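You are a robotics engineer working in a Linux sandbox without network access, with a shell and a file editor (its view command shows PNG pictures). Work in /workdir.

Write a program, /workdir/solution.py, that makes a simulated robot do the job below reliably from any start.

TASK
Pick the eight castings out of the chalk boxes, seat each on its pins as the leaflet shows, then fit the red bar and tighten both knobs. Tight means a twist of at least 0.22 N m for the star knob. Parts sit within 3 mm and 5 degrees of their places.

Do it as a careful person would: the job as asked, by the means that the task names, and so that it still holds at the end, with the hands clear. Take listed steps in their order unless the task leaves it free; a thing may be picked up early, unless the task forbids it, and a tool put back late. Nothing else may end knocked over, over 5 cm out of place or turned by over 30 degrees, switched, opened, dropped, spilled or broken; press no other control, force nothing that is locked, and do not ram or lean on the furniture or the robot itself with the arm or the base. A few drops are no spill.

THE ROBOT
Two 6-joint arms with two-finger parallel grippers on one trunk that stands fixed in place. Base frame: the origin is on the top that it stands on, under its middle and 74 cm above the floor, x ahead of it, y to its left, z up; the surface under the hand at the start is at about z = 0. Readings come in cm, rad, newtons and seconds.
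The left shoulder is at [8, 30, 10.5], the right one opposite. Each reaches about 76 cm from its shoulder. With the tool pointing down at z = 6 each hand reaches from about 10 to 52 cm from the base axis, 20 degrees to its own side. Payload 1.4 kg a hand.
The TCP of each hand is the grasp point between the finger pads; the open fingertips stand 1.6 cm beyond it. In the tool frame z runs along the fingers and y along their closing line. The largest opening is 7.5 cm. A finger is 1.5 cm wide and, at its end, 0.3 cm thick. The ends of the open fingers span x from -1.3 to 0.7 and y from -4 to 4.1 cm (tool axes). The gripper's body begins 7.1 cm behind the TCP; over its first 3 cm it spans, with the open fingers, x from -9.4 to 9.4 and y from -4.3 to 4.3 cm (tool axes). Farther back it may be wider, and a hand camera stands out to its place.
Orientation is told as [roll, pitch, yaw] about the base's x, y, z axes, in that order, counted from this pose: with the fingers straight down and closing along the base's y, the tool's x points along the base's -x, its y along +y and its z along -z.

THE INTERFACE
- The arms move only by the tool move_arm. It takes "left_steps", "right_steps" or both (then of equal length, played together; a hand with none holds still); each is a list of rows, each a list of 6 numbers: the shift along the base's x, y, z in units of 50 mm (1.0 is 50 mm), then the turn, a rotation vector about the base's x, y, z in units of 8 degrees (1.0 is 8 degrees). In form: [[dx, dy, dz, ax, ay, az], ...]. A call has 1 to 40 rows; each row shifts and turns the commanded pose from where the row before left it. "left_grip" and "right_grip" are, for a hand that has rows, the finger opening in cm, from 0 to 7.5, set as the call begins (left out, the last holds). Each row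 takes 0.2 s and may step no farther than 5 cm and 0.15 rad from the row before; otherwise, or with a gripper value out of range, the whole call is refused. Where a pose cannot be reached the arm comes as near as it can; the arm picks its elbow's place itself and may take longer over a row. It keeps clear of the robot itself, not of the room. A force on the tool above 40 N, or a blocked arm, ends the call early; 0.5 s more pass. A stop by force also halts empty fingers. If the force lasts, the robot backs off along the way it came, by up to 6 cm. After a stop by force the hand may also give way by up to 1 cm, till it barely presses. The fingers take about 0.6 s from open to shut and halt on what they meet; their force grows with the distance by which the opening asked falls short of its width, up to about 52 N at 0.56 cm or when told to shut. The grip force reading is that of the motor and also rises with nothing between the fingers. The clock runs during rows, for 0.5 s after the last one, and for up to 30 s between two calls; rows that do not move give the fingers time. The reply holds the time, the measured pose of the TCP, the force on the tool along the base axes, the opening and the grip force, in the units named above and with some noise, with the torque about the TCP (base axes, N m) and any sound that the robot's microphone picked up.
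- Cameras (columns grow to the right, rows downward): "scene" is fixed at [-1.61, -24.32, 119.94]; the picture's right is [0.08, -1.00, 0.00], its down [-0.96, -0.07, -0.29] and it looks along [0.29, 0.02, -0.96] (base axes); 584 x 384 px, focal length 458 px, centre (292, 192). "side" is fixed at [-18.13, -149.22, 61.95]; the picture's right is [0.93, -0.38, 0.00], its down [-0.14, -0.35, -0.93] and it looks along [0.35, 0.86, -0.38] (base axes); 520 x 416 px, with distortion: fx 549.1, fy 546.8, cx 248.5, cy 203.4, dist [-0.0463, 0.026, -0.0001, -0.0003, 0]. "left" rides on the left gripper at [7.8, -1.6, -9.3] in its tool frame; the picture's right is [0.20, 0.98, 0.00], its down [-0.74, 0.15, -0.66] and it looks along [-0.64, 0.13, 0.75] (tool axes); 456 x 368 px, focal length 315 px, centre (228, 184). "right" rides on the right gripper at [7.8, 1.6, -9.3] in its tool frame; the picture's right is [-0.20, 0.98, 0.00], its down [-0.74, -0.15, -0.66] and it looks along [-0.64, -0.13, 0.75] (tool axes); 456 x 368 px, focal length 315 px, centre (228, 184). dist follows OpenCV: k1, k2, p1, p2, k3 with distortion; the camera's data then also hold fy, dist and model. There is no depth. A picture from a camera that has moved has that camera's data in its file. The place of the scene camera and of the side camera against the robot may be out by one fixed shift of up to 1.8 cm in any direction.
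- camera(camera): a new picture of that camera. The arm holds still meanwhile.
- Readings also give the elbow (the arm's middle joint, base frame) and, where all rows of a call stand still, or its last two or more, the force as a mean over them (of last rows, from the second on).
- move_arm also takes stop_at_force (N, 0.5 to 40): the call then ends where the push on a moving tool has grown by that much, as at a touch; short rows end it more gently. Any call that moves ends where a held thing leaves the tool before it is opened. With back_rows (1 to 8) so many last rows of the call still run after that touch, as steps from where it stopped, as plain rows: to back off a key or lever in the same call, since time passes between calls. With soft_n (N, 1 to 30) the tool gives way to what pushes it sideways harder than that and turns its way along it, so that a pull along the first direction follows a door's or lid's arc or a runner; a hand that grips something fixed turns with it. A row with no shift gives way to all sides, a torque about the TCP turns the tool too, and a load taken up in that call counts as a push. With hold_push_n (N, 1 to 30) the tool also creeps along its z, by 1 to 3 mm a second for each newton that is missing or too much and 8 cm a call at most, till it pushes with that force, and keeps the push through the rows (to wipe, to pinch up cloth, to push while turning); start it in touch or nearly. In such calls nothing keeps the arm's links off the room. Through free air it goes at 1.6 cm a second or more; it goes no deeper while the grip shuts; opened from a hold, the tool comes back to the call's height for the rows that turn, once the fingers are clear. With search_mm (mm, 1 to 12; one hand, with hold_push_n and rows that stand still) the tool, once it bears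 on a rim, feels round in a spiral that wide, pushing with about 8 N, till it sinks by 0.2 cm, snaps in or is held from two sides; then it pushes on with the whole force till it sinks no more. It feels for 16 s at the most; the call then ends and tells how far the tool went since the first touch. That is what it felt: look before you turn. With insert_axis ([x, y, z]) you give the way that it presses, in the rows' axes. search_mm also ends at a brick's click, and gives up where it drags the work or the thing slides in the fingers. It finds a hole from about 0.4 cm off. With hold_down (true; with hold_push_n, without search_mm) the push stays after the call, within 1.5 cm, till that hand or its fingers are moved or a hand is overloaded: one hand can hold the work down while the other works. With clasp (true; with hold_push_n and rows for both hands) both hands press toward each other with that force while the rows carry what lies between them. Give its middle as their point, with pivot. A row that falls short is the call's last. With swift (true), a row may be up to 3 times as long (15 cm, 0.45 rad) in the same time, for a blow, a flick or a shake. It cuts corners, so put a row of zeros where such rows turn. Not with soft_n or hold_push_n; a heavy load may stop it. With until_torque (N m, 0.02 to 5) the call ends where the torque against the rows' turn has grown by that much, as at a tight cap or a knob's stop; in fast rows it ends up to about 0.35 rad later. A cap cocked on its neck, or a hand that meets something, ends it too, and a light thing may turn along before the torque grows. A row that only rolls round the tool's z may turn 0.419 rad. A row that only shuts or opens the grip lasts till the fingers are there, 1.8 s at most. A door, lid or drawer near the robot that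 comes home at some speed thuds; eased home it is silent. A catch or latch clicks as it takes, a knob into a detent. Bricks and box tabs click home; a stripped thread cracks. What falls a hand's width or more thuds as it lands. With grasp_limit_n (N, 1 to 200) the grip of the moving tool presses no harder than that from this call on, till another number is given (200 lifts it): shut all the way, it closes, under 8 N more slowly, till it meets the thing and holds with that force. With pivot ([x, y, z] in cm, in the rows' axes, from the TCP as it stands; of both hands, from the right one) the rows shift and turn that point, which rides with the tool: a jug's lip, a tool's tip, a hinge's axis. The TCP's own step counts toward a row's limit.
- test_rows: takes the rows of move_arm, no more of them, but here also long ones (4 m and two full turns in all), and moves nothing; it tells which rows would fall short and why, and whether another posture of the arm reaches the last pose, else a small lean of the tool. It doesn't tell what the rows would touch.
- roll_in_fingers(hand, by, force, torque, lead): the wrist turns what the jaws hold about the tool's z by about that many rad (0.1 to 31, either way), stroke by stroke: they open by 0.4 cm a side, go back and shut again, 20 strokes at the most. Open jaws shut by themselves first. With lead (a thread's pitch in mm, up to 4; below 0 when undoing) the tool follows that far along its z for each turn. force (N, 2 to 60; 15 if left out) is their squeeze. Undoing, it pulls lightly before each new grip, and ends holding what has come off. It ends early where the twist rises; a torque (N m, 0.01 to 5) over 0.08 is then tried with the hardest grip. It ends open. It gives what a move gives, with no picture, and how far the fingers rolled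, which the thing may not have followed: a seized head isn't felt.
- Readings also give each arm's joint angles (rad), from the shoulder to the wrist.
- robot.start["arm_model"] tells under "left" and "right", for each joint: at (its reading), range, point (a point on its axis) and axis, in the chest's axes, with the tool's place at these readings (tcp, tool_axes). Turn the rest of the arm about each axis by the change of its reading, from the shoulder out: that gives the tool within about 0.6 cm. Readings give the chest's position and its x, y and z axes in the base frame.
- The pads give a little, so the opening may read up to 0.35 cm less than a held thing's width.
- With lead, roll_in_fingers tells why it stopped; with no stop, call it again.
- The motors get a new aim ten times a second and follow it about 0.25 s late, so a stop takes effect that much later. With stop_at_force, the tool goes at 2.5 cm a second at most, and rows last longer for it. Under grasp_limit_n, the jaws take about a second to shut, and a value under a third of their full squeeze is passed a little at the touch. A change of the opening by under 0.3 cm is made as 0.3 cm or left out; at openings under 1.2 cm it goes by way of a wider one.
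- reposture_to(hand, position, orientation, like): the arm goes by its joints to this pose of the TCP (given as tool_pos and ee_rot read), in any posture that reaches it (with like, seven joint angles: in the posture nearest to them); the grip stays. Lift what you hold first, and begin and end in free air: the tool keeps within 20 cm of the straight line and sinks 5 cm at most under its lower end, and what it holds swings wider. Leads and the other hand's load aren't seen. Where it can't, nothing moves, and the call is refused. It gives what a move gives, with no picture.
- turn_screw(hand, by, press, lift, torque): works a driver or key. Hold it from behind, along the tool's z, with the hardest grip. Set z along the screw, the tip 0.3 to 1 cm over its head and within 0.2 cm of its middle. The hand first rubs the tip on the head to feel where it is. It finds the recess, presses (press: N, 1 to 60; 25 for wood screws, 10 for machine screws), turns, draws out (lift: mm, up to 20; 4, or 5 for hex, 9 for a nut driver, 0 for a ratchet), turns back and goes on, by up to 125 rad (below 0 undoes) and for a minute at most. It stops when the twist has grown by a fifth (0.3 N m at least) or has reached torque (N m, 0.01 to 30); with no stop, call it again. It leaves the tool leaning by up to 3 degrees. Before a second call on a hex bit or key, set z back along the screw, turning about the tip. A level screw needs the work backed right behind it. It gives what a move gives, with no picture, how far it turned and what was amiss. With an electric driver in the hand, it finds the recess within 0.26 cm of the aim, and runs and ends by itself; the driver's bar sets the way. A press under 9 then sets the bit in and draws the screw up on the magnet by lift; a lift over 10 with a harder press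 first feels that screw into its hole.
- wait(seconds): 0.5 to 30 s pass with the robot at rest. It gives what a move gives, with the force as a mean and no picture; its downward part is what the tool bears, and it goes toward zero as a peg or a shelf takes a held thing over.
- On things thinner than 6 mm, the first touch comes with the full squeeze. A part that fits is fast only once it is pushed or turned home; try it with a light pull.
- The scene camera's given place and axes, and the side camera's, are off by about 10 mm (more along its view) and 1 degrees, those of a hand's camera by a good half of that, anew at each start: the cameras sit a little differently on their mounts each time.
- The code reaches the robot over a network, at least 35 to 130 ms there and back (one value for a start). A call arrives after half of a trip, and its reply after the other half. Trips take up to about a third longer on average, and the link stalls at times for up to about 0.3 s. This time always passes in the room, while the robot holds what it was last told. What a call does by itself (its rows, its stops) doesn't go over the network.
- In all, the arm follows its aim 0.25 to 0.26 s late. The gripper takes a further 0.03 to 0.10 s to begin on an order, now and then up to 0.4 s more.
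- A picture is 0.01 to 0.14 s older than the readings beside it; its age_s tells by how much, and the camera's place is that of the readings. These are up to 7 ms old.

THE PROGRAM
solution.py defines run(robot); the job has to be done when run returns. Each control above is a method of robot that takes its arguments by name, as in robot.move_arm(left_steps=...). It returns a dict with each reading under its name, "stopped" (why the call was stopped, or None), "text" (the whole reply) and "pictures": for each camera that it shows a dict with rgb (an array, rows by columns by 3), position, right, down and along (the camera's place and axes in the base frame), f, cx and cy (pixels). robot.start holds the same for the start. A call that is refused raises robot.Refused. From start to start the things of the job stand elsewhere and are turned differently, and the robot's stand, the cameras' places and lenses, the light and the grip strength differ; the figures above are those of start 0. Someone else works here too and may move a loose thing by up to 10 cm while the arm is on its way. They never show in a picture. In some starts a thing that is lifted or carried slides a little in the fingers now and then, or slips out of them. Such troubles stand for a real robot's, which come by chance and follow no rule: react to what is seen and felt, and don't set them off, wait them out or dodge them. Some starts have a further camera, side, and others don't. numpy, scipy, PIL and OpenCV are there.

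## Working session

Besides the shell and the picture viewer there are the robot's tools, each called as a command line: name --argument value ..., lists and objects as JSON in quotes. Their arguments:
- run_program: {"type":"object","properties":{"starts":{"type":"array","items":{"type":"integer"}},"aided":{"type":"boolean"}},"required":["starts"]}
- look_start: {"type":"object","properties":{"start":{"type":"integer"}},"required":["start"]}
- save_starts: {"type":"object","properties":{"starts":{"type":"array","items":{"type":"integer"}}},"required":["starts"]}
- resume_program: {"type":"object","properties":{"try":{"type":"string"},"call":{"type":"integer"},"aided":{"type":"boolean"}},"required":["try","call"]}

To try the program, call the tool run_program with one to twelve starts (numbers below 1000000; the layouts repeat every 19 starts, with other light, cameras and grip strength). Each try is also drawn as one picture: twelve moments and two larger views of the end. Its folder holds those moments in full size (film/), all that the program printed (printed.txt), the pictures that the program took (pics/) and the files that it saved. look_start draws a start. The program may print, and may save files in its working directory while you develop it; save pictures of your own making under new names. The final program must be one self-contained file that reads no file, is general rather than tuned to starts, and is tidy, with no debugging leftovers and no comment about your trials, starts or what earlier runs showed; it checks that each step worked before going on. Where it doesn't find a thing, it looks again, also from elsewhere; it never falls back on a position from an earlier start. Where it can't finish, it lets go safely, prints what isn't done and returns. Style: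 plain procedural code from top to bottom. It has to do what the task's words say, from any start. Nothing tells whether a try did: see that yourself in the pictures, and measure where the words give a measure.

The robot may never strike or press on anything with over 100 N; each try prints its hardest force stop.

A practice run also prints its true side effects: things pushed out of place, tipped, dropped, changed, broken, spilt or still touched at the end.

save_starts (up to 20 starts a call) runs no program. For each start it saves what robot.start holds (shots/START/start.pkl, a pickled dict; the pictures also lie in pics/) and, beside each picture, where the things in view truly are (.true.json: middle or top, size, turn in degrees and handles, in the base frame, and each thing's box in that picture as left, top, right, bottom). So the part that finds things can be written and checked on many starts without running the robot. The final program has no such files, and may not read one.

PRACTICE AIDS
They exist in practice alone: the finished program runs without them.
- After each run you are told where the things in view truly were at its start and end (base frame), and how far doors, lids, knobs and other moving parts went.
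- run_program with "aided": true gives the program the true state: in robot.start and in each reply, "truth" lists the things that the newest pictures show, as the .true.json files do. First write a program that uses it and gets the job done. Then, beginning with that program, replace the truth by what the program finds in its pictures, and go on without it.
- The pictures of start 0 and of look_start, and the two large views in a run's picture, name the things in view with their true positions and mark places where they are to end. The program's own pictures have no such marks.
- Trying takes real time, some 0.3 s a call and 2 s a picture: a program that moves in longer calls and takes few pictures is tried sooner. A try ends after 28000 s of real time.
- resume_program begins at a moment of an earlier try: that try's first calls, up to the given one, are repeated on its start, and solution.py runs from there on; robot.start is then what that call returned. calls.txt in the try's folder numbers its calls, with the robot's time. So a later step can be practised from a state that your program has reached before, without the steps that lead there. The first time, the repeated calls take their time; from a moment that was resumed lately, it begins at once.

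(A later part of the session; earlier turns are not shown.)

```bash
cd /workdir; cat src/00_head.py src/10_geom.py src/50_arm.py
```

```text
"""Load the pin jig: seat eight castings, fit the red keeper bar, tighten both star knobs.

Lengths are in cm and angles in rad. A pose is a 4 x 4 matrix. The scene camera gives the rough
places. The hand cameras give the exact ones: they see the fingers, the thing between them and
the yellow outlines on the jig in one picture, so the arms' own errors drop out.
"""
import cv2
import numpy as np
from numpy.linalg import inv, norm
from scipy.ndimage import map_coordinates
from scipy.optimize import minimize
from scipy.spatial.distance import cdist
from scipy.spatial.transform import Rotation

DEG = np.pi / 180
PIXEL_WEIGHT = 0.5

# ---------------------------------------------------------------- the robot

SIDES = ("left", "right")
BASE = {"left": (6.0, 30.0), "right": (6.0, -30.0)}
SHOULDER_Z, SHOULDER_OUT, UPPER_ARM, FOREARM = 10.5, 2.0, 26.4, (24.5, 6.0)
WRIST, HAND, TCP_OUT = 7.39, 16.64, 4.4
DOWN = np.diag([-1.0, 1.0, -1.0, 1.0])
JOINT_RANGE = {"left": np.array([[-1.7, -1.2, 0.6, -1.5, -1.45, -2.03], [2.55, 2.0, 3.0, 1.52, 1.45, 2.03]]),
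               "right": np.array([[-2.55, -1.2, 0.6, -1.5, -1.45, -2.03], [1.7, 2.0, 3.0, 1.52, 1.45, 2.03]])}
# Friction makes a joint trail its command by about TRAIL; LEVER is its distance from the tool.
TRAIL = np.array([0.4, 1.35, 1.2, 1.25, 0.97, 0.8]) * DEG
LEVER = np.array([40.0, 40.0, 36.0, 25.0, 18.0, 8.0])
# How far each joint gives, per cm of lever, under the weight of the bar.
GIVE = np.array([0.0, 0.05, 0.03, 0.3, 0.3, 0.3]) * DEG
# Postures of the left arm: drawn in, turned out of the other's way, and out of the scene camera's view.
TUCKED = np.array([0.0, 0.0, 1.55, 1.35, 0.0, 0.0])
ASIDE = np.array([1.1, 0.0, 1.55, 1.35, 0.0, 0.0])
AWAY = np.array([2.45, 0.5, 1.2, 1.2, 0.0, 0.0])
OPEN, TIP = 7.5, 1.6
# Limits of the grip force, in N.
GENTLE, FIRM = 5.0, 200.0
# The hand may lean about its closing line, fingers outward, to reach farther.
LEANS = np.array([-24, -16, -8, 0, 8, 16, 24, 32, 38, 44]) * DEG
CAMERA_AT, VIEW_RAY = np.array([7.8, 0.0, -9.3]), np.array([-0.49, 0.0, 0.872])
# A finger's outline as its camera sees it, in tool axes, y counted from the gripping face.
FINGER_OUTLINE = np.array([[0.52, 2.23, -4.33], [0.57, 0.85, -1.17], [0.62, 0.31, 1.56],
                           [0.56, 0.05, 1.5], [-0.55, 0.04, 1.46], [-2.81, 0.12, -0.99]])
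# Its cross sections: z, least x, greatest x, inner y, outer y.
FINGER_SECTIONS = [(1.55, -0.55, 0.62, 0.0, 0.3), (-1.15, -2.9, 0.6, 0.05, 0.85),
                   (-4.3, -5.8, 0.7, 0.15, 2.3), (-7.0, -7.5, 0.9, 0.3, 3.6)]
# The arms refuse poses at which one of these balls (x, y, z, radius in tool axes) meets the robot's
# body, taken as upright rounded boxes: x, y, half length, half width, height, rounding.
GUARDS = np.array([(x, way * y, z, radius) for way in (-1, 1) for x, y, z, radius in
                   [(0.3, 4.9, -2.8, 1.3), (-0.5, 3.4, -4.8, 3.3), (-4.8, 0.6, -7.4, 6.9), (-4.8, 6.2, -5.6, 1.3),
                    (8.9, 2.0, -9.4, 2.0)]])
BODY = [(6, 30, 0, 0, 10.65, 5.8), (6, 30, 4.0, 11.8, 3.7, 0), (6, -30, 0, 0, 10.65, 5.8), (6, -30, 4.0, 11.8, 3.7, 0),
        (0, 0, 0, 0, 100, 4.0)]
POST_ROOM = 7.5

# ---------------------------------------------------------------- the work

# A casting is a set of bosses (x, y, radius, bore radius) joined by webs (boss, boss, half
# width at each end). Boss 0 lies under the bar; x points from there to the edge of the jig.
CASTING_HEIGHT, WEB_HEIGHT, WEB_RIB = 2.0, 1.1, (0.25, 1.5)
SHAPES = {
    "steering arm": dict(bosses=[(0, 0, 1.1, 0.5), (3.4, 0, 1.1, 0.5), (8.2, 2.6, 1.2, 0.6)],
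                         webs=[(0, 1, 0.92, 0.92), (1, 2, 0.92, 0.72)], pinned=[0, 2]),
    "hub carrier": dict(bosses=[(0, 0, 1.1, 0.5), (4.4, 0, 2.1, 1.3), (8.4, 2.4, 0.9, 0.4)],
                        webs=[(0, 1, 0.82, 1.3), (1, 2, 1.1, 0.61)], pinned=[0, 1]),
    "drop link": dict(bosses=[(0, 0, 1.1, 0.5), (8.0, 0, 1.5, 0.8)],
                      webs=[(0, 1, 0.71, 0.9)], pinned=[0, 1]),
    "caliper bracket": dict(bosses=[(0, 0, 1.1, 0.5), (8.4, 0, 1.1, 0.5), (3.0, 2.9, 1.0, 0.4)],
                            webs=[(0, 1, 0.61, 0.61), (1, 2, 0.61, 0.61), (0, 2, 0.61, 0.61)], pinned=[0, 1]),
    "wishbone": dict(bosses=[(0, 0, 1.1, 0.5), (7.8, 1.8, 1.0, 0.5), (7.8, -1.8, 1.0, 0.5)],
                     webs=[(0, 1, 0.62, 0.62), (0, 2, 0.62, 0.62)], pinned=[0, 1, 2]),
}
# Where the jaws take each shape: x, y, the directions of the jaws' faces in degrees, width, cost.
# Grips that cost ROUGH_GRIP or more serve mainly to move a casting to a handier place.
ROUGH_GRIP, SECOND_MOVE = 2.0, 40.0
GRIPS = {
    "steering arm": [(5.4, 1.1, [28], 1.7, 0.2), (3.37, 0.12, [14], 2.3, 0.6), (8.3, 2.65, [8, 48], 2.4, 2.0),
                     (8.4, 2.7, [-5, 62], 2.5, 3.0), (-0.2, 0, [-15, 15], 2.3, 2.5), (-0.3, 0, [-30, 30], 2.4, 3.5)],
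    "hub carrier": [(4.4, 0, [5, 15, 25], 4.2, 0.0), (4.4, 0, [-5, 35], 4.2, 0.4), (4.4, 0, [-15, 45], 4.2, 1.0),
                    (4.4, 0, [-25, 55], 4.3, 2.5)],
    "drop link": [(4.2, 0, [0], 1.65, 0.0), (8.0, 0, [-25, -12, 12, 25], 3.0, 2.0), (8.2, 0, [-40, 40], 3.1, 3.0)],
    "caliper bracket": [(3.0, 1.65, [0], 4.5, 0.0), (3.0, 1.6, [-10, 10], 4.6, 2.0), (8.6, 0, [-28, -14], 2.4, 3.0),
                        (-0.3, -0.1, [22, 37], 2.5, 3.5)],
    "wishbone": [(4.8, 0, [0], 3.9, 0.0), (7.8, 0, [0], 5.6, 2.0), (-0.2, 0, [-15, 15], 2.3, 3.0),
                 (-0.3, 0, [-30, 30], 2.4, 4.0)],
}
# The jaws open by SPARE more than a grip's width; where there is no room for that, by LEAST_SPARE.
SPARE, LEAST_SPARE = 2.0, 1.0
# A fallen thing may be met with the jaws turned by this much about their x and z.
SKEWS = np.array([(0, 0), (20, 0), (-20, 0), (0, 15), (0, -15)]) * DEG
# The nests in the leaflet's order: shape, hand (-1 is its mirror image), row, y on the jig.
NESTS = {
    "far steering arm": ("steering arm", 1, 1, 9.48), "far hub carrier": ("hub carrier", -1, 1, 4.21),
    "drop link": ("drop link", 1, 1, -3.61), "far caliper bracket": ("caliper bracket", -1, 1, -9.43),
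    "near caliper bracket": ("caliper bracket", 1, -1, 12.23), "wishbone": ("wishbone", 1, -1, 3.61),
    "near steering arm": ("steering arm", -1, -1, -4.97), "near hub carrier": ("hub carrier", 1, -1, -10.23),
}
ROW_X, OUTLINE_GAP = 1.52, 0.1
# The jig's origin is the middle of its plate's top.
PLATE_HALF, PLATE_TOP = (12.5, 17.8), 1.2
PAD_TOP, INNER_PIN_TOP, PIN_TOP, POST_TOP, STUD_TOP, STUD_Y = 0.6, 2.4, 3.7, 2.6, 4.5, 15.8
PAD_OUT, JIG_CELL = 0.35, 0.05
RIM_IN, RIM_OUT, RIM_Z, RING_POINTS = 0.01, 0.04, 0.03, 28
BAR_HALF, BAR_THICK, RIB_HALF, RIB_TOP = (17.2, 2.2), 0.8, (11.0, 0.6), 2.4
KNOB_HEIGHT, KNOB_HUB, STAR_FOOT, STAR_CORE, LOBE_OUT, LOBE_RADIUS = 2.7, 0.8, 1.57, 1.39, 1.376, 0.53
# A knob drops by LEAD_IN onto its stud before the thread takes. It is turned on to TIGHT (N m).
LEAD_IN, PITCH, TIGHT, KNOB_OPENING = 0.33, 0.125, 0.6, 5.8
# A thing is lined up HOVER over its pins. If it doesn't go on, it is aimed a little aside the next time.
HOVER = 0.5
NUDGES = [(0, 0), (0, 0), (0.17, 0), (-0.17, 0), (0, 0.17), (0, -0.17)]
# How far from its nest a thing may seem to lie, along its own axes, when it is on its pins.
IN_NEST = {"casting": (0.35, 0.35, 0.35), "bar": (0.8, 0.35, 0.5), "knob": (0.5, 0.5, 0.5)}
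LEAFLET_SLOPE, WALL_X = 2.75, 75.0
# The robot's post and the feet of its arms: x, y, radius, height.
FIXTURES = [(0, 0, 6.5, 4.0), (0, 0, 4.0, 100.0), (6, 30, 5.5, 30.0), (6, -30, 5.5, 30.0)]
FOOT_PLATE = (3.6, 11.4)
# The height maps: corner and number of cells.
MAP, MAP_CELL = (np.array([-30.0, -105.0]), (440, 840)), 0.25
# Where things are looked for: corner and size, and how far at most to either side of the jig.
TABLE, TABLE_HALF = (np.array([-10.0, -90.0]), (85, 180)), 66.0

# ---------------------------------------------------------------- the belief

# One vector holds what the hand cameras teach: the jig's x, y, yaw and z, the x, y and yaw of the
# loose thing in view, and for each arm six joint offsets, two sags and the camera's tilt.
JIG_AT, LOOSE_AT = slice(0, 4), slice(4, 7)
ARM_AT = {"left": slice(7, 18), "right": slice(18, 29)}
DOUBT = np.r_[4.0, 4.0, 0.05, 0.1, 4.0, 4.0, 0.5, np.tile(np.repeat([2.0, 0.7, 0.6], [6, 2, 3]) * DEG, 2)]
VIEW_NOISE = np.array([0.3 * DEG] * 3 + [0.12] * 3)
# The views that calibrate an arm: x and y on the jig, and the hand's turn in degrees.
JIG_VIEWS = [(0, 0, 0), (-4, 8, -70), (4, -8, 70), (4, 8, 0), (-4, -8, 0)]
# How far a fit may stray from its prior, for a thing on the table and for one in the hand.
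ON_TABLE = np.array([0.015, 0.015, 0.1, 0.6, 0.6, 0.3])
IN_HAND = np.array([0.03, 0.03, 0.1, 0.3, 0.3, 0.1])


# ---------------------------------------------------------------- poses

def turn(x=0.0, y=0.0, z=0.0):
    """The pose that turns by this rotation vector."""
    T = np.eye(4)
    T[:3, :3] = cv2.Rodrigues(np.array([x, y, z], float))[0]
    return T


def shift(x=0.0, y=0.0, z=0.0):
    T = np.eye(4)
    T[:3, 3] = x, y, z
    return T


def flat(x, y, yaw, z=0.0):
    """The pose of a thing that lies level."""
    return shift(x, y, z) @ turn(z=yaw)


def twist(v):
    """The pose of six numbers: rotation vector, then shift."""
    return shift(*v[3:6]) @ turn(*v[:3])


def untwist(T):
    return np.r_[Rotation.from_matrix(T[:3, :3]).as_rotvec(), T[:3, 3]]


def yaw_of(T):
    return np.arctan2(T[1, 0] - T[0, 1], T[0, 0] + T[1, 1])


def tilt_of(T):
    return np.arccos(np.clip(T[2, 2], -1, 1))


def levelled(T, z=None):
    return flat(T[0, 3], T[1, 3], yaw_of(T), T[2, 3] if z is None else z)


def apply(T, points):
    return np.asarray(points) @ T[:3, :3].T + T[:3, 3]


def apply_each(poses, points):
    return np.swapaxes(poses[..., :3, :3] @ points.T + poses[..., :3, 3:], -1, -2)


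def at_height(xy, z):
    xy = np.asarray(xy, float)
    return np.concatenate([xy, np.broadcast_to(z, xy.shape[:-1])[..., None]], -1)


def spokes(count):
    angles = np.arange(count) * 2 * np.pi / count
    return np.c_[np.cos(angles), np.sin(angles)]


def hinge(axis, angles):
    """A stack of poses that turn about the x, y or z axis (0, 1, 2)."""
    T = np.tile(np.eye(4), np.shape(angles) + (1, 1))
    i, j = (axis + 1) % 3, (axis + 2) % 3
    T[..., i, i] = T[..., j, j] = np.cos(angles)
    T[..., j, i], T[..., i, j] = np.sin(angles), -np.sin(angles)
    return T


def forward(side, q):
    """The tool's pose at joint angles (azimuth, shoulder, elbow, pitch, yaw, roll), or a stack of such."""
    azimuth, shoulder, elbow, pitch, yaw, roll = np.moveaxis(q, -1, 0)
    return (shift(*BASE[side], SHOULDER_Z) @ hinge(2, azimuth) @ shift(SHOULDER_OUT) @ hinge(1, shoulder)
            @ shift(z=UPPER_ARM) @ hinge(1, elbow - np.pi / 2) @ shift(FOREARM[0], 0, FOREARM[1])
            @ hinge(1, pitch - np.pi / 2) @ shift(z=-WRIST) @ hinge(0, yaw) @ shift(z=-HAND)
            @ hinge(2, roll) @ shift(-TCP_OUT) @ DOWN)


def inverse(side, T):
    """The joint angles for one tool pose or a stack of them. Too far a pose gives a straight elbow."""
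    x, z = T[..., :3, 0], T[..., :3, 2]
    w = T[..., :3, 3] - TCP_OUT * x - HAND * z - [*BASE[side], SHOULDER_Z]
    azimuth = np.arctan2(w[..., 1], w[..., 0])
    c, s = np.cos(azimuth), np.sin(azimuth)
    yaw = np.arcsin(np.clip(c * z[..., 1] - s * z[..., 0], -1, 1))
    pitch = np.arctan2(-c * z[..., 0] - s * z[..., 1], -z[..., 2])
    ahead = np.stack([c * np.cos(pitch), s * np.cos(pitch), -np.sin(pitch)], -1)
    roll = np.arctan2(-(x * np.cross(ahead, z)).sum(-1), -(x * ahead).sum(-1))
    r = np.hypot(w[..., 0], w[..., 1]) - SHOULDER_OUT + WRIST * np.sin(pitch)
    h = w[..., 2] + WRIST * np.cos(pitch)
    length = np.hypot(*FOREARM)
    bend = np.arccos(np.clip((r * r + h * h - UPPER_ARM ** 2 - length ** 2) / (2 * UPPER_ARM * length), -1, 1))
    shoulder = np.arctan2(r, h) - np.arctan2(length * np.sin(bend), UPPER_ARM + length * np.cos(bend))
    elbow = bend + np.arctan2(FOREARM[1], FOREARM[0])
    return np.stack([azimuth, shoulder, elbow, pitch + np.pi - shoulder - elbow, yaw, roll], -1)


# ---------------------------------------------------------------- the arms

def read_pose(reply, side):
    T = shift(*reply[side + "_tool_pos"])
    T[:3, :3] = Rotation.from_euler("xyz", reply[side + "_ee_rot"]).as_matrix()
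    return T @ DOWN


def new_arm(start, side):
    tool = read_pose(start, side)
    mount = inv(tool) @ prepared(start["pictures"][side])["given"]
    return dict(side=side, q=inverse(side, tool), command=inverse(side, tool), bias=np.zeros(6), trail=TRAIL.copy(),
                gap=start[side + "_finger_gap"], given_mount=mount, mount=mount, in_step=True, barred=False,
                thing=None, held=None)


def joint_errors(errors, q):
    """How far the joints truly lie from their readings: offsets, and sag as the arm stretches."""
    forearm = np.sin(q[..., 1] + q[..., 2])
    total = errors[:6] + np.zeros_like(q)
    total[..., 1] += errors[6] * (np.sin(q[..., 1]) + forearm - 1.3)
    total[..., 2] += errors[7] * (forearm - 0.9)
    return total


def pose_at(belief, side, q):
    errors = belief[ARM_AT[side]]
    return forward(side, q + joint_errors(errors, q)) @ turn(*errors[8:])


def tool_of(job, arm):
    return pose_at(job["belief"], arm["side"], arm["q"])


def joints_for(job, side, T):
    """The joint readings at which the tool truly has this pose."""
    errors = job["belief"][ARM_AT[side]]
    q = inverse(side, T @ turn(*-errors[8:]))
    return q - joint_errors(errors, q - errors[:6])


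def body_gap(side, q):
    """How far the hand and the forearm stay from the robot's own body at a stack of joint readings."""
    tool = forward(side, q)
    out = np.stack([np.cos(q[..., 0]), np.sin(q[..., 0])], -1)
    wrist = (tool @ [-TCP_OUT, 0, -HAND, 1])[..., :2] - BASE[side]
    nearest = BASE[side] + out * np.clip(-out @ BASE[side], 0, norm(wrist, axis=-1))[..., None]
    balls, gaps = apply_each(tool, GUARDS[:, :3]), []
    for x, y, *half, rounding in BODY:
        beyond = abs(balls - [x, y, 0]) - half
        gaps.append(norm(np.maximum(beyond, 0), axis=-1) + np.minimum(beyond.max(-1), 0) - rounding - GUARDS[:, 3])
    return np.minimum(np.min(gaps, (0, -1)), norm(nearest, axis=-1) - POST_ROOM)


def leeway(job, side, poses):
    """How far the joints stay from their limits at these poses, in rad; nearness to the body counts alike."""
    q, (low, high) = joints_for(job, side, poses), JOINT_RANGE[side]
    bend = q[..., 2] + job["belief"][ARM_AT[side]][2] - low[2]
    room = np.minimum((np.minimum(q - low, high - q) - TRAIL).min(-1), bend)
    near = (room > -0.1) & (poses[..., 0, 3] < 26)
    room[near] = np.minimum(room[near], 0.05 * (body_gap(side, q[near]) - 0.5))
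    return room


def other_arm(job, arm):
    return job["arms"][SIDES[arm["side"] == "left"]]


def thing_of(job, arm):
    return tool_of(job, arm) @ arm["held"]


def send(job, arm, rows, **options):
    """One call of move_arm. False if it ended early, which leaves the command about where the arm is.

    A stop does that to both arms. A thing that has slipped out of the fingers is taken to lie below them.
    """
    reply = job["robot"].move_arm(**{arm["side"] + "_steps": rows}, **options)
    for side, each in job["arms"].items():
        each["q"] = inverse(side, read_pose(reply, side))
        each["gap"], each["twist"] = reply[side + "_finger_gap"], reply[side + "_torque"][2]
    if arm["thing"] and arm["gap"] < 0.5:
        job["fallen"].add(arm["thing"]["name"])
        job["places"][arm["thing"]["name"]], arm["thing"] = levelled(thing_of(job, arm), 0.0), None
    barred = "out of reach" in reply["text"] and np.any(rows)
    arm["barred"] = arm["barred"] or barred
    for each in job["arms"].values():
        if reply["stopped"] or (barred and each is arm):
            each["command"], each["in_step"] = each["q"].copy(), False
    return not (reply["stopped"] or barred)


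def get_in_step(job, arm):
    """Gives the arm its command outright, as rows only add to a command that an early end left unknown."""
    pose = forward(arm["side"], arm["command"]) @ DOWN
    try:
        job["robot"].reposture_to(hand=arm["side"], position=pose[:3, 3].tolist(),
                                  orientation=Rotation.from_matrix(pose[:3, :3]).as_euler("xyz").tolist())
    except job["robot"].Refused:
        return
    arm["in_step"] = send(job, arm, [[0.0] * 6])


def rows_for(arm, commands):
    """The rows of move_arm that lead through these joint commands."""
    rows = []
    for q in np.clip(commands, *JOINT_RANGE[arm["side"]]):
        before, after = forward(arm["side"], arm["command"]), forward(arm["side"], q)
        row = np.r_[(after - before)[:3, 3] / 5, untwist(after @ inv(before))[:3] / (8 * DEG)]
        parts = int(max(norm(row[:3]), norm(row[3:])) / 0.98) + 1
        rows += [(row / parts).tolist()] * parts
        arm["command"] = q
    return rows


def sag(arm, path):
    """How far the joints give under the held thing's weight, along a path of joint readings."""
    if not arm["thing"]:
        return 0.0
    heights = forward(arm["side"], path[:, None] + 1e-3 * np.eye(7, 6))[..., 2, :] @ arm["held"][:, 3]
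    return arm["thing"]["weight"] * GIVE * (heights[:, :6] - heights[:, 6:]) / 1e-3


def drive(job, arm, path, rest=2, touching=False, **options):
    """Follows a path of joint readings, each joint led by as much as it trails. False if it was stopped."""
    path = np.vstack([arm["q"], path])
    ways, way, last = np.zeros_like(path), np.zeros(6), path[0]
    for k, q in enumerate(path):
        moves = abs(q - last) * LEVER > 0.04
        ways[k] = way = np.where(moves, np.sign(q - last), way)
        last = np.where(moves, q, last)
    ways = np.where(ways == 0, ways[(ways != 0).argmax(0), np.arange(6)], ways)
    lead = ways * arm["trail"]
    lead[:, 1] *= 0.3 + 0.6 * (np.sin(path[:, 1]) + np.sin(path[:, 1] + path[:, 2]))
    commands = np.where(ways == 0, arm["command"], path + arm["bias"] + lead + sag(arm, path))
    if "until_torque" in options:
        # The stop goes by the axis of the first row's turn, so that row only rolls.
        commands = np.vstack([arm["command"] + [0, 0, 0, 0, 0, 0.01 * ways[0, 5]], commands])
    rows = rows_for(arm, commands) + [[0.0] * 6] * rest
    if not all(send(job, arm, rows[k:k + 40], **options) for k in range(0, len(rows), 40)):
        return False
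    if not touching:
        miss = np.clip(path[-1] - arm["q"], -TRAIL, TRAIL) * abs(way) * (0.5 if len(path) < 8 else 0.2)
        arm["bias"] = np.clip(0.9 * arm["bias"] + miss, -1.3 * TRAIL, 1.3 * TRAIL)
        arm["trail"] = np.clip(arm["trail"] + 0.3 * miss * way, 0.6 * TRAIL, 1.5 * TRAIL)
    return True


def slide(job, arm, goal, pace=1.0, **options):
    """Moves the tool along a straight line, by about pace cm a row."""
    start = tool_of(job, arm)
    way = untwist(inv(start) @ goal)
    count = int(max(norm(way[3:]), 25 * norm(way[:3])) / pace) + 1
    poses = np.array([start @ twist(way * k / count) for k in range(1, count + 1)])
    return drive(job, arm, joints_for(job, arm["side"], poses), **options)


def miss_of(job, arm, goal, points):
    """How far the worst of these points of the tool lies from where the goal puts it."""
    return norm(apply(tool_of(job, arm), points) - apply(goal, points), axis=1).max()


def settle(job, arm, goal, points, tolerance, tries=4):
    for _ in range(tries):
        if miss_of(job, arm, goal, points) < tolerance or not slide(job, arm, goal):
            break


def set_fingers(job, arm, opening, force=FIRM):
    send(job, arm, [[0.0] * 6], grasp_limit_n=force, **{arm["side"] + "_grip": float(opening)})


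def open_hand(job, arm):
    if arm["gap"] < OPEN - 0.5:
        set_fingers(job, arm, OPEN)


def joint_path(start, goal, lift, pace):
    """Joint readings from start to goal, drawn toward the tucked posture on the way by this share."""
    t = np.linspace(0, 1, 101)[:, None]
    swing = np.clip((t - 0.2 * lift) / (1 - 0.4 * lift), 0, 1)
    path = start + swing * (goal - start)
    path[:, 1:5] += lift * np.clip(np.minimum(t, 1 - t) / 0.25, 0, 1) * (TUCKED - path)[:, 1:5]
    length = np.r_[0, np.cumsum(norm(np.diff(path, axis=0) * np.maximum(LEVER, 37), axis=1) + 1e-6)]
    count = int(length[-1] / pace) + 3
    share = np.arange(1, count + 1) / count
    ease = min(0.5, 2.5 / count)
    share = np.cumsum(np.minimum(np.minimum(share, 1 - share + 0.5 / count) / ease, 1))
    return np.stack([np.interp(share / share[-1] * length[-1], length, joint) for joint in path.T], 1)


def swing_to(job, arm, q):
    """Goes through free air to these joint readings, no higher than it has to."""
    best, points = None, hand_points(arm["gap"])
    if arm["thing"]:
        points = np.r_[points, apply(arm["held"], arm["thing"]["relief"][::41])]
    for lift in (0, 0.1, 0.2, 0.35, 0.5, 0.75, 1.0):
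        path = np.vstack([arm["q"], joint_path(arm["q"], q, lift, 1.5)])
        poses = pose_at(job["belief"], arm["side"], path)
        room = clearance(job["wide map"], poses, points)
        room = np.minimum(room, body_gap(arm["side"], path) - 1.0)
        steps = np.arange(len(room))
        wanted = np.minimum(1.2, np.minimum(room[0] + 0.1 * steps, room[-1] + 0.1 * steps[::-1]) - 0.3)
        if best is None or (room - wanted).min() > best[0]:
            best = ((room - wanted).min(), lift)
        if best[0] >= 0:
            break
    arrived = drive(job, arm, joint_path(arm["q"], q, best[1], 3.5 if arm["thing"] else 5.0))
    if arrived and not arm["in_step"]:
        get_in_step(job, arm)
    return arrived


def park(job, arm, posture):
    q = posture * [np.sign(BASE[arm["side"]][1]), 1, 1, 1, 1, 1]
    if abs(arm["q"] - q)[:4].max() > 0.15:
        swing_to(job, arm, np.r_[q[:5], np.clip(arm["q"][5], -1, 1)])


def travel(job, arm, goal):
    """Takes the tool to a pose in free air, once the other arm is out of its way."""
    other = other_arm(job, arm)
    if other["q"][0] * np.sign(BASE[other["side"]][1]) < ASIDE[0] - 0.2:
        park(job, other, ASIDE)
    return swing_to(job, arm, joints_for(job, arm["side"], goal))


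# ---------------------------------------------------------------- room to move

def hand_points(gap):
    """Points on the fingers, the gripper's body and its camera, in tool axes."""
    fingers = [(x, way * (gap / 2 + y), z) for way in (-1, 1)
               for level in np.linspace(FINGER_SECTIONS[:-1], FINGER_SECTIONS[1:], 4).reshape(-1, 5)
               for z, back, front, inner, outer in [level]
               for x in np.linspace(back, front, 4) for y in (inner, outer)]
    body = grid_of((5.0, 2.5), (4.3, 4.3), (7.0, 3.5)) + [-TCP_OUT, 0, -14.1]
    camera = grid_of((1.6, 1.6), (3.2, 1.6), (1.5, 3.0)) + [7.8, 0, -9.3]
    return np.r_[fingers, body, camera]


def map_cells(xy):
    return np.clip(np.rint((xy - MAP[0]) / MAP_CELL).astype(int), 0, np.array(MAP[1]) - 1)


def heights_over(heights, poses, points):
    """For each pose, how high each of these points of the tool is over what stands below it."""
    world = apply_each(poses, points)
    cells = map_cells(world[..., :2])
    return world[..., 2] - heights[cells[..., 0], cells[..., 1]]


def clearance(heights, poses, points):
    return heights_over(heights, poses, points).min(1)


def raise_map(heights, points):
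    cells = map_cells(points[:, :2])
    np.maximum.at(heights, (cells[:, 0], cells[:, 1]), points[:, 2])


def disc(x, y, radius, z):
    xy = grid_of(*[(radius, MAP_CELL / 2)] * 2)
    return at_height(xy[norm(xy, axis=1) <= radius] + [x, y], z)


def leaflet_face(ends, beyond):
    """Points on the sloping front of the leaflet's stand, given the ends of its foot, and this far beyond its sides."""
    start, end = ends
    xy = grid_of((5.0, MAP_CELL / 2), (norm(end - start) / 2 + beyond, MAP_CELL / 2)) + [5, 0]
    stand = flat(*(start + end) / 2, np.arctan2(start[0] - end[0], end[1] - start[1]))
    return apply(stand, at_height(xy, 1.5 + xy[:, 0] * LEAFLET_SLOPE))


def draw_maps(job, without=None, standing=None, trim=1.0):
    """Height maps of all that stands on the table, grown by a small margin and by a wide one.

    In the first, the leaflet's stand is taken to be shorter by trim at each end than it looks.
    """
    heights = np.zeros(MAP[1], np.float32)
    for x, y, radius, z in FIXTURES:
        raise_map(heights, disc(x, y, radius, z))
    heights[map_cells(np.array([WALL_X, 0]))[0]:] = 100
    if job["jig seen"]:
        raise_map(heights, apply(jig_of(job["belief"]), job["jig"]["relief"]))
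    for name, T in job["places"].items():
        if name != without:
            raise_map(heights, apply(T, job["models"][name]["relief"]))
    if standing is not None:
        hand = apply(tool_of(job, standing), grid_of((10.0, 0.5), (5.0, 0.5), (10.0, 2.0)) - [0, 0, 10])
        raise_map(heights, at_height(hand[:, :2], 100.0))
    for key, cells, beyond in (("close map", 3, -trim), ("wide map", 13, 1.0)):
        if job["leaflet"] is not None:
            raise_map(heights, leaflet_face(job["leaflet"], beyond))
        job[key] = cv2.dilate(heights, cv2.getStructuringElement(cv2.MORPH_ELLIPSE, (cells, cells)))
```

```bash
cd /workdir; cat src/60_see.py src/65_things.py src/70_plan.py
```

```text
# ---------------------------------------------------------------- looking and learning

def jig_of(belief):
    return flat(*belief[JIG_AT])


def loose_of(belief):
    return flat(*belief[LOOSE_AT])


def aim_camera(job, pic):
    """Gives a hand camera's picture the pose that the belief puts it at."""
    arm = job["arms"][pic["side"]]
    pic["tool"] = pose_at(job["belief"], arm["side"], pic["q"])
    pic["pose"] = pic["tool"] @ arm["mount"]
    return pic


def look(job, arm):
    side = arm["side"]
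    pic = prepared(job["robot"].camera(camera=side)["pictures"][side])
    arm["q"] = inverse(side, pic["given"] @ inv(arm["given_mount"]))
    pic = aim_camera(job, dict(pic, side=side, q=arm["q"], gap=arm["gap"]))
    pic["hidden"] = finger_mask(pic, pic["tool"], arm["gap"])
    return pic


def learn(job, pic, place, fit):
    """Updates the belief from one sighting of a thing whose pose is place(belief).

    Returns the thing's pose as the arm should take it from where it is now.
    """
    side, mount = pic["side"], job["arms"][pic["side"]]["mount"]
    seen = inv(pic["pose"]) @ fit["pose"]

    def miss(belief):
        return untwist(inv(pose_at(belief, side, pic["q"]) @ mount @ seen) @ place(belief))

    blur = 4 * fit["covariance"]
    noise = blur + np.diag(VIEW_NOISE ** 2)
    belief, doubt = job["belief"], job["doubt"]
    for _ in range(2):
        r, jacobian = linearised(miss, belief)
        r = r + jacobian @ (job["belief"] - belief)
        scatter = jacobian @ doubt @ jacobian.T + noise
        surprise = max(1.0, r @ inv(scatter) @ r / 20)
        gain = doubt @ jacobian.T @ inv(scatter + (surprise ** 2 - 1) * noise)
        belief = job["belief"] - gain @ r
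    job["belief"], job["doubt"] = belief, doubt - gain @ jacobian @ doubt
    return aim_camera(job, pic)["pose"] @ seen @ twist(blur @ inv(noise) @ miss(belief))


def see_jig(job, pic):
    """The jig's pose as this picture shows it, or as believed where too little of it shows."""
    jig = jig_of(job["belief"])
    fit = fit_jig(pic, job["outlines"], jig, np.array([0.02] * 3 + [0.6] * 3))
    if fit["count"] >= 150 and fit["match"] >= 0.45:
        jig = learn(job, pic, jig_of, fit)
    return jig


def hide(pic, T, points):
    """Leaves what a thing with these outermost points covers out of later fits."""
    corners = np.clip(project(pic, T, points), -2000, 2000).astype(np.int32)
    cv2.fillConvexPoly(pic["hidden"], cv2.convexHull(corners), 1.0)


def view_poses(target, yaws, leans, distances):
    """Tool poses whose camera has the target in the free part of its picture, with their costs."""
    options = [(yaw, lean, distance) for yaw in yaws for lean in leans for distance in distances]
    poses = [shift(*target) @ turn(z=yaw) @ turn(y=-lean) @ DOWN @ shift(*-(CAMERA_AT + distance * VIEW_RAY))
             for yaw, lean, distance in options]
    return np.array(poses), np.array([distance + 20 * abs(lean) for _, lean, distance in options])


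def view_from(job, side, target, yaw, distances, yaw_cost):
    """The best free pose from which this hand sees the target, turned about as wished: (cost, pose)."""
    yaws = yaw + np.arange(-12, 12) * 15 * DEG
    poses, costs = view_poses(target, yaws, np.arange(-10, 31, 10) * DEG, distances)
    costs = costs + yaw_cost * np.repeat(abs(yaws - yaw), len(poses) // len(yaws))
    free = (leeway(job, side, poses) > 0.02) & (clearance(job["wide map"], poses, hand_points(OPEN)) > 2.0)
    costs = np.where(free & (poses[:, 2, 3] > 6.0), costs, np.inf)
    return costs.min(), poses[costs.argmin()]


def fit_mount(arm, pics):
    """Finds where the camera sits on the hand, from the open fingers in its pictures."""
    fits = []
    for pic in pics:
        pic, edges = dict(pic, pose=arm["given_mount"], hidden=0 * pic["hidden"]), finger_edges(pic["gap"])
        rough = best_shift(pic, "shade", edges, np.eye(4), grid_of(*[(1.6, 0.16)] * 3), 2.5)[0]
        fits.append(fit_edges(pic, "shade", edges, np.eye(4), np.array([0.01] * 3 + [0.6] * 3), rough))
    fits = sorted(fits, key=lambda fit: -fit["match"])[:(len(fits) + 1) // 2]
    arm["mount"] = inv(twist(np.median([untwist(fit["pose"]) for fit in fits], 0))) @ arm["given_mount"]


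def calibrate(job, arm, views):
    """Looks at the jig from several sides, to learn where it is and how the arm errs. False if it isn't seen."""
    side, pics, seen = arm["side"], [], False
    jig = jig_of(job["belief"])
    toward = np.arctan2(jig[1, 3] - BASE[side][1], jig[0, 3] - BASE[side][0])
    open_hand(job, arm)
    for x, y, yaw in views:
        cost, pose = view_from(job, side, apply(jig, (x, y, 0)), toward + yaw * DEG, (26, 30, 36), 20.0)
        if np.isfinite(cost) and travel(job, arm, pose):
            pics.append(look(job, arm))
    if pics:
        fit_mount(arm, pics)
    errors = [shift(z=z) @ turn(*np.multiply(angles, DEG)) @ turn(z=half)
              for *angles, z in grid_of((9, 3), (9, 3), (7, 3.5), (2, 2)) for half in (0.0, np.pi)]
    for pic in pics:
        pic["hidden"] = finger_mask(aim_camera(job, pic), pic["tool"], pic["gap"])
        jig = jig_of(job["belief"])
        fit = search_jig(pic, job["outlines"], jig @ np.array(errors))
        if fit["count"] >= 200 and fit["match"] >= 0.45:
            job["belief"][JIG_AT][2] += np.pi * (jig[:3, 0] @ fit["pose"][:3, 0] < 0)
            learn(job, pic, jig_of, fit)
            seen = True
    return seen


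def scene_picture(job):
    """A picture of the scene camera, with the robot masked out."""
    pic = prepared(job["robot"].camera(camera="scene")["pictures"]["scene"])
    pic["pose"] = job["scene fix"] @ pic["given"]
    limbs = [((0, 0, 0), (0, 0, 4), 6.0)]
    for side, arm in job["arms"].items():
        foot, tool = np.array([*BASE[side], 0.0]), tool_of(job, arm)
        elbow = apply(shift(*foot) @ turn(z=arm["q"][0]) @ shift(SHOULDER_OUT, 0, SHOULDER_Z) @ turn(y=arm["q"][1]),
                      (0, 0, UPPER_ARM))
        wrist, body = apply(tool, [(-TCP_OUT, 0, -HAND - WRIST), (0, 0, -7)])
        limbs += [(foot, foot + [0, 0, SHOULDER_Z], 6.5), (foot + [0, 0, SHOULDER_Z], elbow, 5.5),
                  (elbow, wrist, 7.0), (wrist, body, 9.5)]
    for start, end, radius in limbs:
        points = np.linspace(start, end, 30)
        for pixel, depth in zip(project(pic, np.eye(4), points), apply(inv(pic["pose"]), points)[:, 2]):
            cv2.circle(pic["hidden"], tuple(np.clip(pixel, -5000, 5000).astype(int).tolist()),
                       int(radius * pic["f"] / max(depth, 20)), 1.0, -1)
    return pic


def note_bare_table(job, pic):
    """Notes which cells of the map show nothing but the table, or chalk on it."""
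    view, visible = top_view(pic, "shade", MAP[0], np.multiply(MAP[1], MAP_CELL), MAP_CELL, 0.5)
    even = cv2.morphologyEx(view, cv2.MORPH_OPEN, np.ones((5, 5), np.uint8))
    level = np.clip((even - np.median(even[visible])) * 100 + 128, 0, 255).astype(np.uint8)
    odd = abs(level.astype(int) - cv2.medianBlur(level, 61)) > 16
    odd |= top_view(pic, "red", MAP[0], np.multiply(MAP[1], MAP_CELL), MAP_CELL, 0.5)[0] > 0.3
    job["bare"][visible] = cv2.dilate(odd.astype(np.uint8), np.ones((9, 9), np.uint8))[visible] == 0


# ---------------------------------------------------------------- keeping track of the loose things

def match_near(pic, model, T, search, swing, spread):
    """Fits a model near the pose T: within search cm along its own level, and within the angle swing."""
    step = max(0.12, search / 12)
    shifts = grid_of((search, step), (search, step), (0.7 * (search > 1), 0.7))
    angle = step / norm(model["hull"][:, :2], axis=1).max()
    poses = [T @ turn(z=k * angle) for k in range(-int(swing / angle), int(swing / angle) + 1, 2)] + [T]
    tried = [best_shift(pic, model["channel"], edges_of(model, pic, pose)[::2], pose, shifts) for pose in poses]
    pose = max(tried, key=lambda entry: entry[1])[0]
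    for reaches in ((6, 4), (2.5, 1.5)):
        prior = T @ levelled(inv(T) @ pose, 0.0)
        fit = fit_edges(pic, model["channel"], edges_of(model, pic, pose), prior, spread, pose, reaches)
        pose = fit["pose"]
    return fit


def convincing(fit, share=0.75):
    return fit["match"] > share and fit["seen"] > 0.3


def overlap(job, name, T, other, U):
    """Whether two things at these poses would stand on the same ground."""
    if norm(T[:2, 3] - U[:2, 3]) > 24:
        return False
    a, b = (apply(pose, job["models"][n]["relief"][::19])[:, :2] for n, pose in ((name, T), (other, U)))
    near = cdist(a, b) < 0.3
    return max(near.any(0).mean(), near.any(1).mean()) > 0.12


def claim(job, name, T):
    """Notes where a thing lies; whatever else was thought to lie there doesn't."""
    for other, place in list(job["places"].items()):
        if other != name and other not in job["done"] and overlap(job, name, T, other, place):
            forget(job, other)
    job["places"][name] = T
    job["sure"].add(name)
    job["fallen"].discard(name)


def forget(job, name):
    job["places"].pop(name, None)
    job["sure"].discard(name)
    job["fallen"].discard(name)


def note_sighting(job, pic, name, fit):
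    """Takes a fit of a thing that lies flat on the table as its place, and learns from it."""
    job["belief"][LOOSE_AT] = *fit["pose"][:2, 3], yaw_of(fit["pose"])
    job["doubt"][LOOSE_AT, :] = job["doubt"][:, LOOSE_AT] = 0
    job["doubt"][LOOSE_AT, LOOSE_AT] = np.diag(DOUBT[LOOSE_AT] ** 2)
    claim(job, name, levelled(learn(job, pic, loose_of, fit)))


def loose_names(job, kind):
    return [name for name, model in job["models"].items() if model["kind"] == kind and name not in job["done"]]


def beside_jig(job, T):
    """Whether this place is on the table, off the jig and within the arms' range."""
    xy = apply(inv(jig_of(job["belief"])), T[:3, 3])[:2]
    reach = min(norm(T[:2, 3] - BASE[side]) for side in SIDES)
    return (abs(xy) > PLATE_HALF).any() and abs(xy[1]) < TABLE_HALF and reach < 72


def recognise(job, pic, name, middle, half):
    """Looks for a thing around this point in a hand's picture. Other castings are noted too."""
    model, corner, size, cell = job["models"][name], middle[:2] - half, (2 * half, 2 * half), half / 100
    if model["kind"] == "casting":
        spots = spot_castings(pic, [job["models"][n] for n in loose_names(job, "casting")], corner, size, cell)
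        distinct = []
        for score, other, T in spots:
            if score > 0.25 and not any(n == other and norm(U - T) < 1 for n, U in distinct):
                distinct.append((other, T))
        fits = [(other, match_near(pic, job["models"][other], T, 0.25, 0, ON_TABLE)) for other, T in distinct[:16]]
        fits = [(other, fit) for other, fit in fits if fit["good"].reshape(-1, 2 * RING_POINTS).mean(1).min() > 0.5]
    elif model["kind"] == "knob":
        spots = spot_knobs(pic, corner, size, cell)
        fits = [(name, match_near(pic, model, T, 1.44, 30 * DEG, ON_TABLE)) for _, T in spots]
    else:
        T = spot_rectangle(pic, "red", BAR_HALF, 1.0)[1]
        fits = [(name, match_near(pic, model, T, 3.0, 4 * DEG, ON_TABLE))]
    taken = {}
    for other, fit in sorted(fits, key=lambda entry: -entry[1]["match"]):
        T = fit["pose"]
        if (convincing(fit) and fit["seen"] > 0.55 and other not in taken and beside_jig(job, T) and abs(T[2, 3]) < 1.0
                and not any(overlap(job, other, T, n, U["pose"]) for n, U in taken.items())):
            taken[other] = fit
            claim(job, other, levelled(T, 0.0))
    if name in taken:
        note_sighting(job, pic, name, taken[name])
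    return name in taken


def survey(job, pic):
    """Gives rough places to the things that no hand camera has confirmed, from a scene picture."""
    if job["leaflet"] is not None:
        hide(pic, np.eye(4), leaflet_face(job["leaflet"], 0.0))
    note_bare_table(job, pic)
    wanted = [name for name in job["models"] if name not in job["sure"]]
    spots = spot_castings(pic, [job["models"][name] for name in wanted if name in NESTS], *TABLE, 0.2)
    if "red bar" in wanted:
        score, T = spot_rectangle(pic, "red", BAR_HALF, 1.0)
        spots.append((score, "red bar", T))
    for score, T in spot_knobs(pic, *TABLE, 0.2):
        left = T[1, 3] > job["belief"][JIG_AT][1]
        spots += [(0.4 + 0.3 * score - 0.02 * (left != (name == "left knob")), name, T)
                  for name in wanted if job["models"][name]["kind"] == "knob"]
    for name in wanted:
        forget(job, name)
    for score, name, T in sorted(spots, key=lambda entry: -entry[0]):
        if (score > 0.45 and name not in job["places"] and beside_jig(job, T)
                and not any(overlap(job, name, T, other, U) for other, U in job["places"].items())
                and not any(other == name and norm(T[:2, 3] - U[:2, 3]) < 3 for other, U in job["dead ends"])):
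            job["places"][name] = T
    draw_maps(job)


def view_place(job, name, target, wide, wish=None):
    """Looks at a point of the table with the hand that sees it best, and tells if the thing is there."""
    draw_maps(job)
    options = []
    for side in SIDES:
        wished = wish is not None and wish[0] == side
        yaw = wish[1] if wished else np.arctan2(target[1] - BASE[side][1], target[0] - BASE[side][0])
        cost, pose = view_from(job, side, target, yaw, (30, 33, 36, 40) if wide else (20, 23, 26, 30, 36), 3.0)
        options.append((cost - 6 * wished, side, pose))
    cost, side, pose = min(options, key=lambda option: option[0])
    if not np.isfinite(cost):
        return False
    arm = job["arms"][side]
    open_hand(job, arm)
    return travel(job, arm, pose) and recognise(job, look(job, arm), name, target, 17 if wide else 12)


def find(job, name):
    """Gets a close look at a thing: where it was last seen, then by the scene camera, then all over the table."""
    job["dead ends"] = []
    for attempt in range(4):
        if name not in job["places"]:
            for arm in job["arms"].values():
                park(job, arm, (AWAY, ASIDE)[attempt == 2])
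            survey(job, scene_picture(job))
        if name in job["places"]:
            place, wish = job["places"][name], None
            plan = plan_move(job, name, ferry=False)
            if plan and name != "red bar":
                wish = plan["side"], yaw_of(place @ job["models"][name]["grips"][plan["grip"]] @ DOWN)
            for wide in (name == "red bar", True):
                if name in job["places"] and view_place(job, name, place[:3, 3] + [0, 0, 1.5], wide, wish):
                    return True
                wish = None
            if name not in job["places"] or not recover(job, name, place, 0.0):
                job["dead ends"].append((name, place))
                forget(job, name)
            if name in job["done"]:
                return False
    for x, y in sorted(grid_of((27, 18), (72, 18)) + [29, 0], key=lambda xy: xy[1]):
        if beside_jig(job, shift(x, y)) and view_place(job, name, np.array([x, y, 1.5]), True):
            return True
    return False


# ---------------------------------------------------------------- planning

def backed(poses, rise):
    """Tool poses drawn back along the fingers till they are this much higher."""
    result = np.array(poses)
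    result[..., :3, 3] += poses[..., :3, 2] * rise / np.minimum(poses[..., 2:3, 2], -0.6)
    return result


def reach_costs(job, side, poses, above):
    """Rules out the poses beyond the arm's limits, and makes those near them dear."""
    room = np.minimum(leeway(job, side, poses), leeway(job, side, above))
    stretch = norm(poses[..., :2, 3] - BASE[side], axis=-1)
    costs = np.interp(room, [-0.035, 0, 0.04, 0.15], [10, 2.5, 0.7, 0]) + (stretch / 50) ** 2
    return np.where(room > -0.035, costs, np.inf)


def room_costs(job, poses, gaps, grazes=0):
    """Rules out the poses at which the hand, opened this wide, would touch something; a close pass is dear.

    So many points of the fingers may graze something, at a cost.
    """
    costs, gaps = np.zeros(len(poses)), np.ceil(4 * gaps) / 4
    for gap in np.unique(gaps):
        points, which = hand_points(gap), gaps == gap
        on_body = points[:, 2] <= -4.5
        close = heights_over(job["close map"], poses[which], points)
        count = (close[:, ~on_body] <= 0.1).sum(1)
        wide = clearance(job["wide map"], poses[which], points[on_body])
        costs[which] = np.where((count <= grazes) & (close[:, on_body].min(1) > 0.8),
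                                np.interp(wide, [-20, 0, 0.5, 2], [20, 8, 1.5, 0]) + 1.5 * count, np.inf)
    return costs


def room_above(job, pose, gap, top):
    """How far the hand has to draw back from this pose for its fingertips to be over top and clear of all else."""
    rises = top - apply(pose, (0, 0, TIP))[2] + np.arange(0, 3.0, 0.25)
    clear = clearance(job["wide map"], np.array([backed(pose, rise) for rise in rises]), hand_points(gap)) > 0.3
    return rises[np.r_[clear[:-1], True].argmax()]


def table_costs(job, side, model, place, spare=SPARE):
    """For each grip, the cost of taking the thing from this place on the table or leaving it there."""
    poses = place @ model["grips"]
    crowded = clearance(job["wide map"], poses, grid_of((0.5, 1), (3.0, 1), (0, 1)) + [0, 0, TIP]) < 0
    room = room_costs(job, poses, model["widths"] + spare, 0 if spare == SPARE else 8)
    return reach_costs(job, side, poses, backed(poses, 4.0)) + room + crowded


def nest_costs(job, side, model):
    """For each grip, the least cost of fitting the thing, and by how much it is then turned in its nest."""
    turns = np.arange(model["turns"]) * 2 * np.pi / model["turns"]
    costs = []
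    for angle in turns:
        poses = jig_of(job["belief"]) @ model["nest"] @ turn(z=angle) @ model["grips"]
        cost = reach_costs(job, side, poses, shift(z=model["entry"] + 1.5) @ poses)
        cost += room_costs(job, poses, model["widths"] + 0.9)
        if model["kind"] == "knob":
            cost += np.where((model["leans"] == 0) & ~model["rough"], abs(joints_for(job, side, poses)[:, 5]), np.inf)
        costs.append(2 * cost + model["costs"] + model["setbacks"][side] + 8 * model["rough"])
    return np.min(costs, 0), turns[np.argmin(costs, 0)]


def free_spots(job, model):
    """Places on the table where the thing could lie with room all round it."""
    spots = np.array([flat(x + 28, y, yaw * DEG) for x, y, yaw in grid_of((18, 3), (54, 3), (165, 30))])
    spots = spots[abs(spots[:, 1, 3] - job["belief"][JIG_AT][1]) < 56]
    outline = cv2.convexHull(model["relief"][:, :2].astype(np.float32))[::2, 0]
    points = at_height(np.r_[outline + 1.0 * outline / norm(outline, axis=1, keepdims=True),
                             model["relief"][::251, :2]], 0.0)
    return spots[clearance(job["wide map"] + ~job["bare"], spots, points) > -0.1]


def plan_move(job, name, spare=SPARE, ferry=True):
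    """The hand, grip and goal for a thing: its nest, or else a spot from which a new grip gets it there."""
    model, place = job["models"][name], levelled(job["places"][name], 0.0)
    draw_maps(job, name, trim=1.0 if spare == SPARE else 2.2)
    take = np.array([table_costs(job, side, model, place, spare) + model["setbacks"][side] for side in SIDES])
    fit, turns = np.swapaxes([nest_costs(job, side, model) for side in SIDES], 0, 1)
    best = np.unravel_index((take + fit).argmin(), take.shape)
    cost, plan = (take + fit)[best], dict(side=SIDES[best[0]], grip=best[1], spot=None, turn=turns[best])
    if ferry and cost > fit.min() + 4.0 and np.isfinite(take).any():
        detour, other = plan_ferry(job, model, place, take + model["costs"], fit)
        cost, plan = (detour, other) if detour + 1.0 < cost else (cost, plan)
    return dict(plan, spare=spare) if np.isfinite(cost) else None


def plan_ferry(job, model, place, take, fit):
    """The best spot on the table to move a thing to, given the costs of taking it and of fitting it."""
    note_bare_table(job, scene_picture(job))
    spots = free_spots(job, model)
    way = 0.02 * norm(spots[:, :2, 3] - place[:2, 3], axis=1)

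    def by_reach(side, costs):
        cheapest = np.argsort(costs)[:16]
        poses = spots[:, None] @ model["grips"][cheapest]
        return np.minimum((reach_costs(job, side, poses, poses) + costs[cheapest]).min(1), SECOND_MOVE)

    guess = way + sum(np.minimum(*map(by_reach, SIDES, leg)) for leg in (take, fit))
    best, hits = (np.inf, None), 0
    for k in np.argsort(guess)[:1200:3]:
        there = np.array([table_costs(job, side, model, spots[k]) for side in SIDES])
        onward = min((there + fit).min(), SECOND_MOVE - np.isfinite(there).mean())
        index, grip = np.unravel_index((take + there).argmin(), there.shape)
        total = (take + there)[index, grip] + way[k] + onward
        if total < best[0]:
            best = (total, dict(side=SIDES[index], grip=grip, spot=spots[k], turn=0.0))
        hits += total < SECOND_MOVE - 1
        if hits >= 25:
            break
    return best


def note_setback(job, name, plan):
    """Makes a grip that didn't work, and those like it, dearer from now on; more so if the arm refused the pose."""
    model = job["models"][name]
    apart = norm(model["grips"] - model["grips"][plan["grip"]], axis=(1, 2))
    cost, spread = (4.0, 0.6) if job["arms"][plan["side"]]["barred"] else (1.5, 0.4)
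    model["setbacks"][plan["side"]] += cost * np.exp(-(apart / spread) ** 2)
```

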